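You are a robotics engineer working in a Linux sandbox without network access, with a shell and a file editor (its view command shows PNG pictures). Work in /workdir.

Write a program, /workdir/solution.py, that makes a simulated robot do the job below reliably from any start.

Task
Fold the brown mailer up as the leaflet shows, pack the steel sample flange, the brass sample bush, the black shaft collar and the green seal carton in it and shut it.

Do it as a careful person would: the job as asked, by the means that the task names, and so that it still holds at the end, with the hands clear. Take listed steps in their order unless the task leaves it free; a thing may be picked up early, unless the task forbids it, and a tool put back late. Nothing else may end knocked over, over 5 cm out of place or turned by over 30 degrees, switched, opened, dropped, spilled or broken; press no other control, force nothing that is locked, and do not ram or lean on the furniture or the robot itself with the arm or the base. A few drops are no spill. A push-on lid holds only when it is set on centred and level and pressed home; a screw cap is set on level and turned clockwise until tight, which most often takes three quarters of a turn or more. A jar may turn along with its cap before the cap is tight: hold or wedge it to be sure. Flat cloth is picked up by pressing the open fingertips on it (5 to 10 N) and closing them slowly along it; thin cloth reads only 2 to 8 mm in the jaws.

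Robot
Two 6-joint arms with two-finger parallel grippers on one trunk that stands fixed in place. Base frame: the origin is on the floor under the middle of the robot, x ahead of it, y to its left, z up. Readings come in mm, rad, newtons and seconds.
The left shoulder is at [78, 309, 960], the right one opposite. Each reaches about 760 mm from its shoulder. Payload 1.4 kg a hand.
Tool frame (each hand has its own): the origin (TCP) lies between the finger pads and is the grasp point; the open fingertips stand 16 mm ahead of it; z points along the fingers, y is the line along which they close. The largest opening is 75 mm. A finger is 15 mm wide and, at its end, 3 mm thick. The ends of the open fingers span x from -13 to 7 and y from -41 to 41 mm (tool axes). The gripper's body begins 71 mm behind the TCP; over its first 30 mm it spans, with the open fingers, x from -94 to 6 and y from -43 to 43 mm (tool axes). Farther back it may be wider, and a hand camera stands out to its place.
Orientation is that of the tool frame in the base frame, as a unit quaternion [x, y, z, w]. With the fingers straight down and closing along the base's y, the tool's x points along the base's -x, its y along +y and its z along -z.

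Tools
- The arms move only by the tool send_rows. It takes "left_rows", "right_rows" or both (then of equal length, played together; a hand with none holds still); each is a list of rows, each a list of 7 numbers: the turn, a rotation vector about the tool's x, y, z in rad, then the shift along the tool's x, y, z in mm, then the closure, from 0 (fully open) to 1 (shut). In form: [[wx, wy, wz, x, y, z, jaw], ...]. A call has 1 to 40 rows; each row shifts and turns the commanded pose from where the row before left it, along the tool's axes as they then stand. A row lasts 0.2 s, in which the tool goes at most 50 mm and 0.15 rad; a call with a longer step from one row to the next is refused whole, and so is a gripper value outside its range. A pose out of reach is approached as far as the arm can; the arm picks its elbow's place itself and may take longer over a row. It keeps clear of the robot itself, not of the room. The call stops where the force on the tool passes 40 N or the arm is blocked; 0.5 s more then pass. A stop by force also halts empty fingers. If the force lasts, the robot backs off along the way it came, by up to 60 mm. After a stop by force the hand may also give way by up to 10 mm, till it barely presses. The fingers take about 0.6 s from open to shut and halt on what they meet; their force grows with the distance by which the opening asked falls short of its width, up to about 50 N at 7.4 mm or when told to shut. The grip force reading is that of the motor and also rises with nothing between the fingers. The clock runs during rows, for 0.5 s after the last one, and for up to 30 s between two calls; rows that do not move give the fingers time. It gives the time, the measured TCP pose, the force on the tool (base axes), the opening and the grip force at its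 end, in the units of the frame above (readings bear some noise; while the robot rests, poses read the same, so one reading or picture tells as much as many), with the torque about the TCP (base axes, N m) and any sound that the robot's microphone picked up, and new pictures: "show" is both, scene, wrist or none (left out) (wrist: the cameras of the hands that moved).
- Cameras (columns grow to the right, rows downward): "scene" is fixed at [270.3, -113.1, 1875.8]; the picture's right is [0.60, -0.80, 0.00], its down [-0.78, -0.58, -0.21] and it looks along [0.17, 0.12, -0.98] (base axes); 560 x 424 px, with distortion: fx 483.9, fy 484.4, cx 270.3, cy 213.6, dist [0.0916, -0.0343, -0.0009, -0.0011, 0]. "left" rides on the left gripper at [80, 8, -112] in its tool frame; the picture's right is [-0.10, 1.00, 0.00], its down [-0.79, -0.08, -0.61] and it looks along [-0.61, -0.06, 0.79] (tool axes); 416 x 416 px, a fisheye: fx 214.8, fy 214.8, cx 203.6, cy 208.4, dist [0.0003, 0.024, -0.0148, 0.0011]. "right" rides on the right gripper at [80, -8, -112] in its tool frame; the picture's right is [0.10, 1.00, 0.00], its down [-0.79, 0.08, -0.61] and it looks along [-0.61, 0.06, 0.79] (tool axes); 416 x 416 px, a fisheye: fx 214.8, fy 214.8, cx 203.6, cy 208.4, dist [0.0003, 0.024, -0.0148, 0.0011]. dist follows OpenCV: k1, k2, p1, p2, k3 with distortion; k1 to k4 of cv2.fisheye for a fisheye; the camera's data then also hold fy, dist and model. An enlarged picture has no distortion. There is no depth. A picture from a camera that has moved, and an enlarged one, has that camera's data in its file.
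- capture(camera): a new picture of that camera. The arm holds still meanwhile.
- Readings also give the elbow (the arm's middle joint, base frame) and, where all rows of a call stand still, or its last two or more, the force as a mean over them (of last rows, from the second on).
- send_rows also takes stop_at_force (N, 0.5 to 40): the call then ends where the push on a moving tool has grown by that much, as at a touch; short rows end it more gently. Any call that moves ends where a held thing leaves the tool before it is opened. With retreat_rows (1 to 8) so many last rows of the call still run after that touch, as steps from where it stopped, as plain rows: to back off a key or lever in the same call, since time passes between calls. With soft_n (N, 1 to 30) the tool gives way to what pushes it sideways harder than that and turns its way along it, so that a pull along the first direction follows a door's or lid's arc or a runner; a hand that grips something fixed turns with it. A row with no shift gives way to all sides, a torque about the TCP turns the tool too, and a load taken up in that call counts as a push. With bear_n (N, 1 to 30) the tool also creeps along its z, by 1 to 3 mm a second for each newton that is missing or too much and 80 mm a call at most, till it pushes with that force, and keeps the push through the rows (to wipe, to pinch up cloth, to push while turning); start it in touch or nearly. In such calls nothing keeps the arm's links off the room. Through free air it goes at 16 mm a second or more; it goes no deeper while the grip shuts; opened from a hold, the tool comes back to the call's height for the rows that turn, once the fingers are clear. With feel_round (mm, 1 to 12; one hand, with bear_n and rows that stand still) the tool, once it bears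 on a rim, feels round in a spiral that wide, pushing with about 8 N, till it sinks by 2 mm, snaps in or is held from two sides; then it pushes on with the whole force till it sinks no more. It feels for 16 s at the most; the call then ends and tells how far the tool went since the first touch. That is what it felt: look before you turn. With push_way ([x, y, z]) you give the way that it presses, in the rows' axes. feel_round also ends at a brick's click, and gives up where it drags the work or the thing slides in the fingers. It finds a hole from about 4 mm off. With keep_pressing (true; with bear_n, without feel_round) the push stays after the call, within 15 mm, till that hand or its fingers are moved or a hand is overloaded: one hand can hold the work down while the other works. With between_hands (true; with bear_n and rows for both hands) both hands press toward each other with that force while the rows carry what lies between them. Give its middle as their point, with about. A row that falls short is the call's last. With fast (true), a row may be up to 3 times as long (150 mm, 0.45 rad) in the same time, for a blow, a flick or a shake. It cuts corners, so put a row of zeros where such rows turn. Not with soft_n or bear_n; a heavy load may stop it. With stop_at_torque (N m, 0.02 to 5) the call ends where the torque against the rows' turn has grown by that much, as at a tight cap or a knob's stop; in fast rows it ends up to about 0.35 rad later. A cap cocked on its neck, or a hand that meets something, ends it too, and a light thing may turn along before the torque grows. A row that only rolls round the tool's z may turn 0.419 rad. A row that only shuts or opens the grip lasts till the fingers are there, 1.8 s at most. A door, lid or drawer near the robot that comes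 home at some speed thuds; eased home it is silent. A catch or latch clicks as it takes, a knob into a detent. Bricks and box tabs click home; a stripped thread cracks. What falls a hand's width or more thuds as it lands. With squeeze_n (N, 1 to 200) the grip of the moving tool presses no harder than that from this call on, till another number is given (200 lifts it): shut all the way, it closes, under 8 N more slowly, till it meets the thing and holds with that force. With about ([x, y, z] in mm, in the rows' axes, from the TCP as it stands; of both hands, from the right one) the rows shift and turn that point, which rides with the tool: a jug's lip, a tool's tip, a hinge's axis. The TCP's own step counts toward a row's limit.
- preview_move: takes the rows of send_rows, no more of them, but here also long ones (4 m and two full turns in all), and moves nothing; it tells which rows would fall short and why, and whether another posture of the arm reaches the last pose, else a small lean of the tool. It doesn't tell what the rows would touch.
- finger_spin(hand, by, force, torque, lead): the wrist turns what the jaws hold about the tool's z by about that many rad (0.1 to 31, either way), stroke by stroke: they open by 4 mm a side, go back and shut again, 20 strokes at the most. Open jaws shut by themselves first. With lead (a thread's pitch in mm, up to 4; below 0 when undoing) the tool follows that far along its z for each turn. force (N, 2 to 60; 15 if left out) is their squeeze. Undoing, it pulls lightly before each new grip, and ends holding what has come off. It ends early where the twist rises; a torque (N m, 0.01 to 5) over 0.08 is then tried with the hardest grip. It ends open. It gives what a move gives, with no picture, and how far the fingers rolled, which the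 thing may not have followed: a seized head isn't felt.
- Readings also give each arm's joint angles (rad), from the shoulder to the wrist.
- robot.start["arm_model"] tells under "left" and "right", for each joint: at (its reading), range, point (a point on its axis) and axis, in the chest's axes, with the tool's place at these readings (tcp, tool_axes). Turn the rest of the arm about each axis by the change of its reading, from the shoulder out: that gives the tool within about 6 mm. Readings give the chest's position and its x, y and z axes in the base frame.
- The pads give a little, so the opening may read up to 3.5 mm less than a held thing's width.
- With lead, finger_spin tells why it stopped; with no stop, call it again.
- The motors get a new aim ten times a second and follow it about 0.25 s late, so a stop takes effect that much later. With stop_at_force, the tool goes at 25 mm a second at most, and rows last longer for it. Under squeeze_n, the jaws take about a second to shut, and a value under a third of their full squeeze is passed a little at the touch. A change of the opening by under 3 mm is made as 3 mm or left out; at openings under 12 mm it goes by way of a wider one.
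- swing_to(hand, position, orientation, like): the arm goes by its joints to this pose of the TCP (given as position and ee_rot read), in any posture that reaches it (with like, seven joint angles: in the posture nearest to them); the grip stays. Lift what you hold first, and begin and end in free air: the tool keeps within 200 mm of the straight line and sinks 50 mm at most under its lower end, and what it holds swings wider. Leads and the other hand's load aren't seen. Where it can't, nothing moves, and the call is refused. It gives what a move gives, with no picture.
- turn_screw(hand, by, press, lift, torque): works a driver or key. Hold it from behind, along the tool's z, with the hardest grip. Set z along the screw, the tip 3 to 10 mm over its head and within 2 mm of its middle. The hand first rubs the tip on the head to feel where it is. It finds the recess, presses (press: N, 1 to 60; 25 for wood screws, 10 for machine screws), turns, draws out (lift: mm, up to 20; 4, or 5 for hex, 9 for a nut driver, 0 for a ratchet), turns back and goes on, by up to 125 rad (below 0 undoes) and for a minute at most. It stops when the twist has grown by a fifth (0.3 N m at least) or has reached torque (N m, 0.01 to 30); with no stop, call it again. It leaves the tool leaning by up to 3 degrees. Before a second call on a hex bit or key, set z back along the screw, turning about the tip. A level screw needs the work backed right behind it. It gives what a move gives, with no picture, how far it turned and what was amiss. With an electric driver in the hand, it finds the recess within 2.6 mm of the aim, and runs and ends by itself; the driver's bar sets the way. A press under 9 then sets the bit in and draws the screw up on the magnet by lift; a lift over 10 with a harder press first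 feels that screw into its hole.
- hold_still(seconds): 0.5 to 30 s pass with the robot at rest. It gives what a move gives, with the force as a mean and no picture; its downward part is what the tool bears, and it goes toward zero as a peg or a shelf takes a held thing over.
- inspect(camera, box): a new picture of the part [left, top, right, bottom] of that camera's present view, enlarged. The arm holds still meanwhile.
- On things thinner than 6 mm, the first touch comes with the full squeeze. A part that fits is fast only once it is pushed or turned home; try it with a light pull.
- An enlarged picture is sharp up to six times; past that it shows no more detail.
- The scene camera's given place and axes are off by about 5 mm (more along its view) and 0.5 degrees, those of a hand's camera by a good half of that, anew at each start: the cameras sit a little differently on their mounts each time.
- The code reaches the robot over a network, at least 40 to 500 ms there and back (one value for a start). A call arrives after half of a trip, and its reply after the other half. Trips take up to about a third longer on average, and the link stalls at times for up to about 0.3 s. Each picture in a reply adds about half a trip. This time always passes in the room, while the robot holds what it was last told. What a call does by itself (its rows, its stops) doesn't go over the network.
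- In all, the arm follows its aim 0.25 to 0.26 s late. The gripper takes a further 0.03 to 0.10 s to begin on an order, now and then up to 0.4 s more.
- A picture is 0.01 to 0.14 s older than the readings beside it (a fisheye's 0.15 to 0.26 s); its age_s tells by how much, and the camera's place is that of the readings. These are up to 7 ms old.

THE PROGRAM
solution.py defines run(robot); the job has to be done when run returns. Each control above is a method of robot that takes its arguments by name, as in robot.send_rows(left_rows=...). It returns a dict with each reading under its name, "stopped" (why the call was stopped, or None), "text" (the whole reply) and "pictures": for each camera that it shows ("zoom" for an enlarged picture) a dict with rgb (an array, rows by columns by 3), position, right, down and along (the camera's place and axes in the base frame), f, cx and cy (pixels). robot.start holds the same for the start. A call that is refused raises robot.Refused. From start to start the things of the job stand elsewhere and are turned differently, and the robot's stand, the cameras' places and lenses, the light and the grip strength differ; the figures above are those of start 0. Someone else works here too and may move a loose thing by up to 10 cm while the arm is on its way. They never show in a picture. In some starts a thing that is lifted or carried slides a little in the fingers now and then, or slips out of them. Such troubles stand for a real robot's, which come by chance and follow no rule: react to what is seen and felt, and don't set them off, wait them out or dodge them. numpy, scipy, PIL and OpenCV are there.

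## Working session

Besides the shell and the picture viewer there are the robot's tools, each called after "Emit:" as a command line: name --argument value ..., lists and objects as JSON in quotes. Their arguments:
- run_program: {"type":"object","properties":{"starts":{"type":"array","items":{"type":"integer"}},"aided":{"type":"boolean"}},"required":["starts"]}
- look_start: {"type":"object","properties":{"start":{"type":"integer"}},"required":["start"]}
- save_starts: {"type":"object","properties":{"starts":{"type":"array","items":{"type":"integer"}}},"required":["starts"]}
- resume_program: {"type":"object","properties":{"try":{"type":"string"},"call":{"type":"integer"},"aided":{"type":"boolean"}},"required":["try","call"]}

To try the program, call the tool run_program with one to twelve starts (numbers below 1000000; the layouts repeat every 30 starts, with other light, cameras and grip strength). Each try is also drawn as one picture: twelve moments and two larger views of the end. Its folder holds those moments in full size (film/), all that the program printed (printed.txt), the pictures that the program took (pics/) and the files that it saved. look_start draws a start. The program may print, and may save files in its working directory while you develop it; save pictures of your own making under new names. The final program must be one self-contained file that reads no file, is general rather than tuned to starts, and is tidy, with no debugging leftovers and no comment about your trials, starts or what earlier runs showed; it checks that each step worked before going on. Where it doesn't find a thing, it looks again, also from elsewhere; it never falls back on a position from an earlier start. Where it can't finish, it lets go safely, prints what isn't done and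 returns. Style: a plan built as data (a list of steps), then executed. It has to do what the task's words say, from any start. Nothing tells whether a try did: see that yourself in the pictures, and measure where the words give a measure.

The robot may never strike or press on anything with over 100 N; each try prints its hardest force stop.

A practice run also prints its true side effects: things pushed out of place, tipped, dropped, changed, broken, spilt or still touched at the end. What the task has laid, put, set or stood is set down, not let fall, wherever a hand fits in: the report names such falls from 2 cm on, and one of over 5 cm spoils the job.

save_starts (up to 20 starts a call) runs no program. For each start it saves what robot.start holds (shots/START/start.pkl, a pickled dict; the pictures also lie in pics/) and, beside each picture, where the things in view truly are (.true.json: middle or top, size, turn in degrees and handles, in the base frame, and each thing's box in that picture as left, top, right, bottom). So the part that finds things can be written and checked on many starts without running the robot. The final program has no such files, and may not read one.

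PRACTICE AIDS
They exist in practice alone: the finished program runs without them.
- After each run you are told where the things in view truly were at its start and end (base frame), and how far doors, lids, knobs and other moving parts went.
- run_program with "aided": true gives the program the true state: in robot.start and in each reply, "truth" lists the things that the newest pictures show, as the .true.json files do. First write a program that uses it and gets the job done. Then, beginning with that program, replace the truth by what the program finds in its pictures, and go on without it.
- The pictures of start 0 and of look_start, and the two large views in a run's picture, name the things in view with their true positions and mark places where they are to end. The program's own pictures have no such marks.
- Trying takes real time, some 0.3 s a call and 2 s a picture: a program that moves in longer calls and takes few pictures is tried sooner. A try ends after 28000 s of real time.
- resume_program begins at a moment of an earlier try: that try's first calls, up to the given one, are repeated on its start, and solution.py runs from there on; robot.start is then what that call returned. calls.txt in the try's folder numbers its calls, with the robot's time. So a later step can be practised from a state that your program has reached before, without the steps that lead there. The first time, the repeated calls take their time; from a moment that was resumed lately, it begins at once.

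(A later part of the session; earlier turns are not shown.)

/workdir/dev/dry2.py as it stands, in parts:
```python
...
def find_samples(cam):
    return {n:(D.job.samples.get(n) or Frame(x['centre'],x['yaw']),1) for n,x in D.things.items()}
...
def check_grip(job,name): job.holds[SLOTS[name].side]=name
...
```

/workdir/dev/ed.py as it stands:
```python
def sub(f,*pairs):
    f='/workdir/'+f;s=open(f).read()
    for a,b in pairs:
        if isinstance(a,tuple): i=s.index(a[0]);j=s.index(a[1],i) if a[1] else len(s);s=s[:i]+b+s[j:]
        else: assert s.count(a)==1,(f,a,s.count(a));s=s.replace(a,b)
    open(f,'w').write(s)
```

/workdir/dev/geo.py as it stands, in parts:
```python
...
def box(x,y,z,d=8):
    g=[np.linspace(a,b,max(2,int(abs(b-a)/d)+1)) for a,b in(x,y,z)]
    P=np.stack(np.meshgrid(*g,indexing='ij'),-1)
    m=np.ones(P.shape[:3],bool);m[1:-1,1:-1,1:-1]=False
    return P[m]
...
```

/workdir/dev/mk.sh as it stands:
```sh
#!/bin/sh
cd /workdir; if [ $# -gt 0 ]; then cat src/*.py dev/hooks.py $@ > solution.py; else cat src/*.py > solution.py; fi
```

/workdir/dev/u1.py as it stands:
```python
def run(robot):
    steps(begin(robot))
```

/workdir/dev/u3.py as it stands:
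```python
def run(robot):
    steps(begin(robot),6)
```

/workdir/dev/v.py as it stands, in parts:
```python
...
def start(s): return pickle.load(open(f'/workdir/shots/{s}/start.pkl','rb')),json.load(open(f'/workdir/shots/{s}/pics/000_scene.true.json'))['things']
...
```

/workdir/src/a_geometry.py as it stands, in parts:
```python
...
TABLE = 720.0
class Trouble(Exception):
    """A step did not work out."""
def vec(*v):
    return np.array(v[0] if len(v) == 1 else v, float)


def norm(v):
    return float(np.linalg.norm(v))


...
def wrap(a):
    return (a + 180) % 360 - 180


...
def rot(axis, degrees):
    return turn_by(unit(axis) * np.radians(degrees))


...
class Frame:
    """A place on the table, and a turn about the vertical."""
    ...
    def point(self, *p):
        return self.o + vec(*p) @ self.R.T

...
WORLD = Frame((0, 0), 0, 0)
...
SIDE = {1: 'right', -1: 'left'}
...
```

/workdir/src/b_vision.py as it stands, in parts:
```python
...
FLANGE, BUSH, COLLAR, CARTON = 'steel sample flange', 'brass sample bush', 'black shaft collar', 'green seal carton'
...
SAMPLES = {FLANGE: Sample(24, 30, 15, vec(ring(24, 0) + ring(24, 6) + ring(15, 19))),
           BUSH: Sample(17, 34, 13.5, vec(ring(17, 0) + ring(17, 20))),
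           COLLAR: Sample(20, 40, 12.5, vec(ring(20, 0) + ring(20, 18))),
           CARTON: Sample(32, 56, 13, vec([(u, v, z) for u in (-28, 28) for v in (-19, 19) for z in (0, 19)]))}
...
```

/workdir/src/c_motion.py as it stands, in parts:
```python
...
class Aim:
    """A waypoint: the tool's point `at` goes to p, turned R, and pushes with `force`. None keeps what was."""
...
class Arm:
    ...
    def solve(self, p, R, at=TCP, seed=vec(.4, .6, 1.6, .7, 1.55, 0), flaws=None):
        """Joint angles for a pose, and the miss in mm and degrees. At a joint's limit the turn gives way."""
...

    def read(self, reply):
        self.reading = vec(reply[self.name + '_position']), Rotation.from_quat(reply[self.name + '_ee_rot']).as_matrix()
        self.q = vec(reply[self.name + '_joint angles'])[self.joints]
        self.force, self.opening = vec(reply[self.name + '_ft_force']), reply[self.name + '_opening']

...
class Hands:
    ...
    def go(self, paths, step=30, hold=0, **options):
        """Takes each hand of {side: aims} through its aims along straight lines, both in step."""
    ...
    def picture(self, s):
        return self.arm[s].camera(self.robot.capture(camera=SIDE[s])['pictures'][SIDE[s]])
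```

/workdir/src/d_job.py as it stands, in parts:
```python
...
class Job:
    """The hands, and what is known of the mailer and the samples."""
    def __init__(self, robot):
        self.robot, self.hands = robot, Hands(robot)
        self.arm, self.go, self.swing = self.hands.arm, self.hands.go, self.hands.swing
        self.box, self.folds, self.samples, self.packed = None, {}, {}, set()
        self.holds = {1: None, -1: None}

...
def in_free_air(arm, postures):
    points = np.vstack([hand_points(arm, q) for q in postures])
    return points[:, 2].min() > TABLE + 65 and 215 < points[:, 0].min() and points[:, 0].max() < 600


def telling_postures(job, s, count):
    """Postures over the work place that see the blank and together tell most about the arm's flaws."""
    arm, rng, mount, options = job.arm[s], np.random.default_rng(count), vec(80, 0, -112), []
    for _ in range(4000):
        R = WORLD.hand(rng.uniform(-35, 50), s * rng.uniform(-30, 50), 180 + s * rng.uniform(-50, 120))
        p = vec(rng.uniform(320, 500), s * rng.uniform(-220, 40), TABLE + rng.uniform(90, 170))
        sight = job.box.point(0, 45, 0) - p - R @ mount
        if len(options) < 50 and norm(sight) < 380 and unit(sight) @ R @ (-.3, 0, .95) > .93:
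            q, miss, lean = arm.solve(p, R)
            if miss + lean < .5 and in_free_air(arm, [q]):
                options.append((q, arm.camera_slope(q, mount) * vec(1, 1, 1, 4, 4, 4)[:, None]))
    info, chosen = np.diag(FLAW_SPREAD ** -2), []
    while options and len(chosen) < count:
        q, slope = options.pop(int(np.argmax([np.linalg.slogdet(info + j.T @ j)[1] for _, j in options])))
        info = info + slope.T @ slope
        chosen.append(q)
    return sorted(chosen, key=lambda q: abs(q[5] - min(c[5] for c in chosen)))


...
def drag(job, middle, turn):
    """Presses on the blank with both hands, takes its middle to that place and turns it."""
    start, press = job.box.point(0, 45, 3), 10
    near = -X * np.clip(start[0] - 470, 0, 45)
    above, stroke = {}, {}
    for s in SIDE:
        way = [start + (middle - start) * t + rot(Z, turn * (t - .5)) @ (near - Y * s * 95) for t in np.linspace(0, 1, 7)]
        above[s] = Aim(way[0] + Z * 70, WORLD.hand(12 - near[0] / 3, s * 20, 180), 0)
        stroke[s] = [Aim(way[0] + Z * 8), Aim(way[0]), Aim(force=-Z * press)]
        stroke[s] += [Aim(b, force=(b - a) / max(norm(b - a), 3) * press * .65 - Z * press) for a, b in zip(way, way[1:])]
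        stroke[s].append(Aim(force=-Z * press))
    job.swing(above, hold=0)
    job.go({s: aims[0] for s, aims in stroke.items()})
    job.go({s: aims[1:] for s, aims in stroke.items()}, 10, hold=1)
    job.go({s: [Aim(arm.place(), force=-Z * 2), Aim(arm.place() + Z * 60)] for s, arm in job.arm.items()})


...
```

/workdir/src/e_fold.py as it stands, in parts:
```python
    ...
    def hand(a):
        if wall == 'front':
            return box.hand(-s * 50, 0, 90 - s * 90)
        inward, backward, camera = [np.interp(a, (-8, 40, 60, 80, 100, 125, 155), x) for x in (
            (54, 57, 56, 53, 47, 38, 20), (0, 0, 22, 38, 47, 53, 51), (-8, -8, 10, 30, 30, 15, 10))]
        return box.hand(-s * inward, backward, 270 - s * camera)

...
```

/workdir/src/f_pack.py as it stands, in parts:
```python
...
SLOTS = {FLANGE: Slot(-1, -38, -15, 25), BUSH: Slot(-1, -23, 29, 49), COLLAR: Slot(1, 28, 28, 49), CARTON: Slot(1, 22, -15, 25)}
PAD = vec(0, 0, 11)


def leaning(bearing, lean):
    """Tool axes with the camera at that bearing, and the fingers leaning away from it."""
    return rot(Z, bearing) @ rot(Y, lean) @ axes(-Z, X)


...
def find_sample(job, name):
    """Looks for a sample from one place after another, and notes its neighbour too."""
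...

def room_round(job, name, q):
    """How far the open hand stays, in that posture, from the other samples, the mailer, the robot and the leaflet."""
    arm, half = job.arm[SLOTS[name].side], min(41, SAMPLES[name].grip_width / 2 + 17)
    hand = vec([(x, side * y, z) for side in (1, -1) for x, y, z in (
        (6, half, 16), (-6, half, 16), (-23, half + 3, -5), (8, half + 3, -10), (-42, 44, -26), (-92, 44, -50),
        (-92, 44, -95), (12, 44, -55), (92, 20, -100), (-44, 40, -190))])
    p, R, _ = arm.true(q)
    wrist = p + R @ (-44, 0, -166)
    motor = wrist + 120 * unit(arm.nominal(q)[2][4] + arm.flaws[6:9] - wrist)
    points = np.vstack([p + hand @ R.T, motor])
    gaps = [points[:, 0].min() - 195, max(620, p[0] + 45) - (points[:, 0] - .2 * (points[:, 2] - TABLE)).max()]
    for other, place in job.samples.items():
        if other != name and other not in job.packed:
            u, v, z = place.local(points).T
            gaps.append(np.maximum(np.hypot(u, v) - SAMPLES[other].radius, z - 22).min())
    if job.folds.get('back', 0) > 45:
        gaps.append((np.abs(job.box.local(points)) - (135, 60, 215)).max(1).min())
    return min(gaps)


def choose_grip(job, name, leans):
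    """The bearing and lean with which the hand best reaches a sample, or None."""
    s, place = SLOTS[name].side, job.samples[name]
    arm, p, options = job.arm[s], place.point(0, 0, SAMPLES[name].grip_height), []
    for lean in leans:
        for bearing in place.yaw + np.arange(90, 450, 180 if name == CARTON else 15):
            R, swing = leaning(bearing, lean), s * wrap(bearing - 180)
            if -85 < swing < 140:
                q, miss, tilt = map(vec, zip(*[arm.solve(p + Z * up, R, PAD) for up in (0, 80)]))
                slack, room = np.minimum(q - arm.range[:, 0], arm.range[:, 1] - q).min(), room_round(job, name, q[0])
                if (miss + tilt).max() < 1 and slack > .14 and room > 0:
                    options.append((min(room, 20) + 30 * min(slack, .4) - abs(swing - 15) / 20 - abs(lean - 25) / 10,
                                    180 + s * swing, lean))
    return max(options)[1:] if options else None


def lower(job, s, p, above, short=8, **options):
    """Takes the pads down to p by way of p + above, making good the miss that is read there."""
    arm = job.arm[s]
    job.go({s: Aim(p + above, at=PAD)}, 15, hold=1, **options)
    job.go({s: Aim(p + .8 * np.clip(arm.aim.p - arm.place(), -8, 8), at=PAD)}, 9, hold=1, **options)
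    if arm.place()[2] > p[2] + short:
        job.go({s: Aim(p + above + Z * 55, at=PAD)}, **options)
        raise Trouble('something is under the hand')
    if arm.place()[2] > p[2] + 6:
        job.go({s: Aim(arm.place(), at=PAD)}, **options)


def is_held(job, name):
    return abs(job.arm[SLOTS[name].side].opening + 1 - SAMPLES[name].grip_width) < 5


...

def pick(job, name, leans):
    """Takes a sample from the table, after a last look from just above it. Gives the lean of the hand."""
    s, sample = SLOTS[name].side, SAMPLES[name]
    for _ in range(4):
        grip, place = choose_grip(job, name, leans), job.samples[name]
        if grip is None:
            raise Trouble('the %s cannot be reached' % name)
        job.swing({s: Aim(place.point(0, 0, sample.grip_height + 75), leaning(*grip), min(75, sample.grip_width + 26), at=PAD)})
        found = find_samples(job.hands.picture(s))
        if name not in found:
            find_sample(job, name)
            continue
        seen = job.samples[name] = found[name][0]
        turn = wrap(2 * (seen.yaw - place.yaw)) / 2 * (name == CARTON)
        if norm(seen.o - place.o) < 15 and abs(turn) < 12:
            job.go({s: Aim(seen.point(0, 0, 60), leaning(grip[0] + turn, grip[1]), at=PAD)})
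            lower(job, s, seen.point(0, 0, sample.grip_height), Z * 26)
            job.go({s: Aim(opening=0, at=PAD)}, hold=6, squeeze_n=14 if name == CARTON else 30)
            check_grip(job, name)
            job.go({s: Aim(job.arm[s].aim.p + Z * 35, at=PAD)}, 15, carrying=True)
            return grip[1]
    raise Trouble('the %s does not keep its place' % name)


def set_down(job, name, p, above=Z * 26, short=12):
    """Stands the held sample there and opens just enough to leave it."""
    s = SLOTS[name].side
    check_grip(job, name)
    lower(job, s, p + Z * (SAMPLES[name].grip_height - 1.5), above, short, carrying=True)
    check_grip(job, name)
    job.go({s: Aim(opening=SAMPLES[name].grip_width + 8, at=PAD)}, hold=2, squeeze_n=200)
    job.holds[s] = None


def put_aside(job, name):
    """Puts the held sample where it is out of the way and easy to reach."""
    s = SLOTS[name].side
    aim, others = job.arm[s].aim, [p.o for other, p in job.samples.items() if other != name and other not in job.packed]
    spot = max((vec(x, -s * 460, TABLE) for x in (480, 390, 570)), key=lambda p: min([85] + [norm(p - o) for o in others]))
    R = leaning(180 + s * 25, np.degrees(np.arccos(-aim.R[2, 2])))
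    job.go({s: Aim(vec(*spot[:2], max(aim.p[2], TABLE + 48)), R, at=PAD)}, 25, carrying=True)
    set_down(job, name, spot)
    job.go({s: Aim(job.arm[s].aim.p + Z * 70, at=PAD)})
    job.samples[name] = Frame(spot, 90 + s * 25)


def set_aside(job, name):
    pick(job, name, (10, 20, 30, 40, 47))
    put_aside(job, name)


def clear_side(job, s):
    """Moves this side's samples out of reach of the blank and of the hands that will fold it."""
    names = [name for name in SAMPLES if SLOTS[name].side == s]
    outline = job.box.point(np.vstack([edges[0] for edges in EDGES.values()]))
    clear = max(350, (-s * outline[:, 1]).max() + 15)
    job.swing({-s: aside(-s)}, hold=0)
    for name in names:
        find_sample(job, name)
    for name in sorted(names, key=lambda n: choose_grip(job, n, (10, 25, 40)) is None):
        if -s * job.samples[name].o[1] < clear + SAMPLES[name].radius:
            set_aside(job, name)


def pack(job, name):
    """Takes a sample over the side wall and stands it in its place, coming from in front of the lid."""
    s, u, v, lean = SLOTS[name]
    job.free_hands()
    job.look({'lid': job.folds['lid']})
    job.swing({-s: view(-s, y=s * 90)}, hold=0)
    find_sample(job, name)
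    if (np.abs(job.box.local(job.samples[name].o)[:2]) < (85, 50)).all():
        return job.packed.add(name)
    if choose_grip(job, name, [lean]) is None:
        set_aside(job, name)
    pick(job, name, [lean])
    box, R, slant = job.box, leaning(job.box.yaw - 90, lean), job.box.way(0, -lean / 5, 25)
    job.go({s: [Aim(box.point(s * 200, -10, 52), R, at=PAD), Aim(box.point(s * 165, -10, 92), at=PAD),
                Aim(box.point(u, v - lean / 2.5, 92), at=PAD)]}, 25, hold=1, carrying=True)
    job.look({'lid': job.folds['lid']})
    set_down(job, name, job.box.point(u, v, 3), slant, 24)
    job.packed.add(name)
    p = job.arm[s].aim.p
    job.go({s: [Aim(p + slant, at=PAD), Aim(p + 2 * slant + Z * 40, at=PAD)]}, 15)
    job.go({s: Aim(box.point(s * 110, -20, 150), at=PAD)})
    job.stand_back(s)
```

```bash
cd /workdir && python3 - <<'E'
exec(open('dev/ed.py').read())
sub('src/f_pack.py',
("PAD = vec(0, 0, 11)\n","PAD, ANY_LEAN, CARTON_WIDTH = vec(0, 0, 11), (10, 20, 30, 40, 47), 38\nGrip = namedtuple('Grip', 'bearing lean width')\n"),
("def room_round(job, name, q):","def room_round(job, name, q, width):"),
("min(41, SAMPLES[name].grip_width / 2 + 17)","min(41, width / 2 + 17)"),
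(("def choose_grip(","def lower("),'''def choose_grip(job, name, to_pack):
    """The grip with which the hand best reaches a sample, or None. For packing it must also suit the sample's slot."""
    s, place, sample = SLOTS[name].side, job.samples[name], SAMPLES[name]
    arm, p, options = job.arm[s], place.point(0, 0, sample.grip_height), []
    for lean in [SLOTS[name].lean] if to_pack else ANY_LEAN:
        for turn in range(90, 450, 15 if name != CARTON else 180 if to_pack else 90):
            width = CARTON_WIDTH if name == CARTON and turn % 180 == 0 else sample.grip_width
            R, swing = leaning(place.yaw + turn, lean), s * wrap(place.yaw + turn - 180)
            if -85 < swing < 140:
                q, miss, tilt = map(vec, zip(*[arm.solve(p + Z * up, R, PAD) for up in (0, 80)]))
                slack, room = np.minimum(q - arm.range[:, 0], arm.range[:, 1] - q).min(), room_round(job, name, q[0], width)
                if (miss + tilt).max() < 1 and slack > .14 and room > 0:
                    merit = min(room, 20) + 30 * min(slack, .4) - abs(swing - 15) / 20 - abs(lean - 25) / 10 + width / 5
                    options.append((merit, Grip(180 + s * swing, lean, width)))
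    return max(options)[1] if options else None


'''),
("+ 1 - SAMPLES[name].grip_width) < 5","+ 1 - job.grip.width) < 5"),
(("def pick(","def set_down("),'''def pick(job, name, to_pack):
    """Takes a sample from the table, after a last look from just above it."""
    s, height = SLOTS[name].side, SAMPLES[name].grip_height
    for _ in range(4):
        grip, place = choose_grip(job, name, to_pack), job.samples[name]
        if grip is None:
            raise Trouble('the %s cannot be reached' % name)
        job.swing({s: Aim(place.point(0, 0, height + 75), leaning(grip.bearing, grip.lean), min(75, grip.width + 26), at=PAD)})
        found = find_samples(job.hands.picture(s))
        if name not in found:
            find_sample(job, name)
            continue
        seen = job.samples[name] = found[name][0]
        turn = wrap(2 * (seen.yaw - place.yaw)) / 2 * (name == CARTON)
        if norm(seen.o - place.o) < 15 and abs(turn) < 12:
            job.go({s: Aim(seen.point(0, 0, 60), leaning(grip.bearing + turn, grip.lean), at=PAD)})
            lower(job, s, seen.point(0, 0, height), Z * 26)
            job.go({s: Aim(opening=0, at=PAD)}, hold=6, squeeze_n=14 if name == CARTON else 30)
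            job.grip = grip
            check_grip(job, name)
            return job.go({s: Aim(job.arm[s].aim.p + Z * 35, at=PAD)}, 15, carrying=True)
    raise Trouble('the %s does not keep its place' % name)


'''),
("Aim(opening=SAMPLES[name].grip_width + 8, at=PAD)","Aim(opening=job.grip.width + 8, at=PAD)"),
("""    R = leaning(180 + s * 25, np.degrees(np.arccos(-aim.R[2, 2])))
""","""    crosswise = job.grip.width != SAMPLES[name].grip_width
    R = leaning(180 + s * (75 if crosswise else 25), job.grip.lean)
"""),
("Frame(spot, 90 + s * 25)","Frame(spot, s * 75 if crosswise else 90 + s * 25)"),
("pick(job, name, (10, 20, 30, 40, 47))","pick(job, name, False)"),
("choose_grip(job, n, (10, 25, 40))","choose_grip(job, n, False)"),
("choose_grip(job, name, [lean]) is None","choose_grip(job, name, True) is None"),
("pick(job, name, [lean])","pick(job, name, True)"))
sub('src/d_job.py',("self.holds = {1: None, -1: None}","self.holds, self.grip = {1: None, -1: None}, None"),
("if miss + lean < .5 and in_free_air(arm, [q]):","if miss + lean < .5 and arm.slack(q) > .15 and in_free_air(arm, [q]):"),
(("    start, press = job.box","    job.swing(above"),'''    start, press = job.box.point(0, 45, 3), 10
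    near = -X * np.clip(start[0] - 470, 0, 45)
    above, stroke = {}, {}
    for s in SIDE:
        way = [start + (middle - start) * t + rot(Z, turn * (t - .5)) @ (near - Y * s * 95) for t in np.linspace(0, 1, 7)]
        turns = [WORLD.hand(np.interp(p[0], (360, 420, 500), (6, 12, 25)), s * 20, 180) for p in way]
        above[s] = Aim(way[0] + Z * 70, turns[0], 0)
        stroke[s] = [Aim(way[0] + Z * 8), Aim(way[0]), Aim(force=-Z * press)]
        stroke[s] += [Aim(b, R, force=(b - a) / max(norm(b - a), 3) * press * .65 - Z * press)
                      for a, b, R in zip(way, way[1:], turns[1:])]
        stroke[s].append(Aim(force=-Z * press))
'''))
sub('src/c_motion.py',("    def read(self, reply):","""    def slack(self, q):
        \"\"\"How far the joints stay from their limits.\"\"\"
        return np.minimum(q - self.range[:, 0], self.range[:, 1] - q).min()

    def read(self, reply):"""))
sub('src/f_pack.py',("np.minimum(q - arm.range[:, 0], arm.range[:, 1] - q).min(), room_round","arm.slack(q), room_round"))
E
cat > dev/dryall.sh <<'E'
#!/bin/sh
# dryall.sh script starts...
cd /workdir; S=$1; shift; echo $@ | tr ' ' '\n' | xargs -P2 -I{} sh -c "python3 dev/dry2.py $S {} > /tmp/dry_{}.txt 2>&1"; python3 - $@ <<'F'
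import re,sys
for s in sys.argv[1:]:
    L=open(f'/tmp/dry_{s}.txt').read().split('\n');o=[];W={}
    for l in L:
        if 'TROUBLE' in l or 'Error' in l: o.append(l[:90])
        m=re.search(r'/(\w+):\d+ g(-?\d+) h(-?\d+) t(-?\d+) x(\d+)\.\.(\d+) j(-?[\d.]+) l(\d+)',l)
        if m and m.group(1)!='find_mailer':
            g,h,t,x0,x1,j,le=map(float,m.groups()[1:]);k={'lower':'pick'}.get(m.group(1),m.group(1))
            for c,v,bad in(('g',g,g<30),('h',h,h<8),('x',x0,x0<177),('j',j,j<.1),('l',-le,le>1 and '~' not in l),('t',t,'~' in l and t<35)):
                if bad: W[k+' '+c]=min(W.get(k+' '+c,999),v)
    if o or W: print(s,*set(o),*['%s%g'%(k,abs(v) if k[-1] in 'Xl' else v) for k,v in W.items()],sep=' | ')
F
E
time sh dev/dryall.sh dev/u1.py $(seq 0 29)
```

```text
11 | put_aside l8 | pick l5 | set_down l3
14 | put_aside j0.05 | put_aside l2 | pick j0.05 | pick l2 | set_down j0.05 | set_down l2
21 | put_aside j0.05 | put_aside l6 | pick j0.05 | pick l6 | set_down j0.05 | set_down l6
real	6m15.311s
user	12m12.022s
sys	0m1.930s
```

```bash
cd /workdir && cat > /tmp/t.py <<'E'
exec(open('/workdir/dev/v.py').read())
st,tr=start(11)
class Rb: start=st
job=Job(Rb);arm=job.arm[1]
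for x in (390,480,570):
  for lean in (10,25,47):
    o=[]
    for b in range(105,290,15):
        r=[arm.solve(vec(x,-460,TABLE+z),leaning(b,lean),PAD) for z in (13,90)]
        o.append('%4.2f'%arm.slack(vec([a[0] for a in r])) if max(a[1]+a[2] for a in r)<1 else '  --')
    print(x,lean,*o)
print('      ',*['%4d'%b for b in range(105,290,15)])
E
python3 /tmp/t.py
```

```text
390 10 0.84 0.87 0.89 0.90 0.90 0.89 0.86 0.83 0.79 0.60 0.33 0.06   --
390 25 0.94 0.88 0.84 0.82 0.83 0.86 0.91 0.97 0.75 0.46 0.18   --   --
390 47 0.72 0.58 0.48 0.45 0.46 0.52 0.63 0.77 0.58 0.20   --   --   --
480 10 0.63 0.66 0.68 0.70 0.70 0.69 0.67 0.63 0.60 0.55 0.41 0.15   --
480 25 0.88 1.01 1.10 1.15 1.16 1.12 1.04 0.91 0.76 0.58 0.29   --   --
480 47 0.81 0.95 0.87 0.81 0.81 0.85 0.95 0.83 0.74 0.40 0.05   --   --
570 10   --   --   --   --   --   --   --   --   --   --   --   --   --
570 25 0.54 0.72 0.83 0.90 0.92 0.89 0.80 0.67 0.47 0.19   --   --   --
570 47 0.79 0.93 1.12 1.19 1.16 1.18 1.06 0.88 0.76 0.30   --   --   --
        105  120  135  150  165  180  195  210  225  240  255  270  285
```

```bash
cd /workdir && python3 - <<'E'
exec(open('dev/ed.py').read())
sub('src/f_pack.py',
(("    aim, others = job.arm[s].aim","    job.go({s: Aim(vec(*spot[:2]"),'''    aim, crosswise = job.arm[s].aim, job.grip.width != SAMPLES[name].grip_width
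    R = leaning(180 + s * (50 if crosswise else 25), job.grip.lean)
    others = [place.o for other, place in job.samples.items() if other != name and other not in job.packed]
    spot = max((vec(x, -s * 460, TABLE) for x in (475, 388, 560)),
               key=lambda p: min([85] + [norm(p - o) for o in others]) - 9 * job.arm[s].solve(p + Z * 48, R, PAD)[2])
'''),
("s * 75 if crosswise","s * 50 if crosswise"),("+ width / 5","+ width / 2"))
E
sh dev/dryall.sh dev/u3.py 11 14 21 17; python3 dev/dry2.py dev/u1.py 11 | grep -v ^== | tail -8; sh dev/mk.sh dev/u1.py; git add -A src dev/*.py dev/*.sh; git commit -qm "parking, executor"
```

```text
  ~r pack:169/pick:99 g473 h99 t94 x279..643 j0.81 l0 m99  
  r pack:169/pick:107 g490 h99 t65 x438..642 j0.99 l0 m99  
  r pick:108/lower:73 g491 h99 t44 x437..642 j1.02 l0 m99  
  r pick:108/lower:74 g491 h99 t18 x437..642 j1.05 l0 m99  
  r pack:169/pick:109 g491 h99 t18 x437..632 j1.05 l0 m99  
  r pack:169/pick:112 g491 h99 t31 x442..632 j1.02 l0 m99  
  ~rl shut_lid:103/stand_back:78 g130 h54 t140 x267..544 j0.46 l0 m99 l.lid:-1 l.fl:-1 l.lw:3 
The mailer is folded, packed and shut.
bash: git: command not found
bash: git: command not found
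```

```bash
cd /workdir && mkdir -p bak && cp -r src bak/src_056
```

```text
(no output)
```

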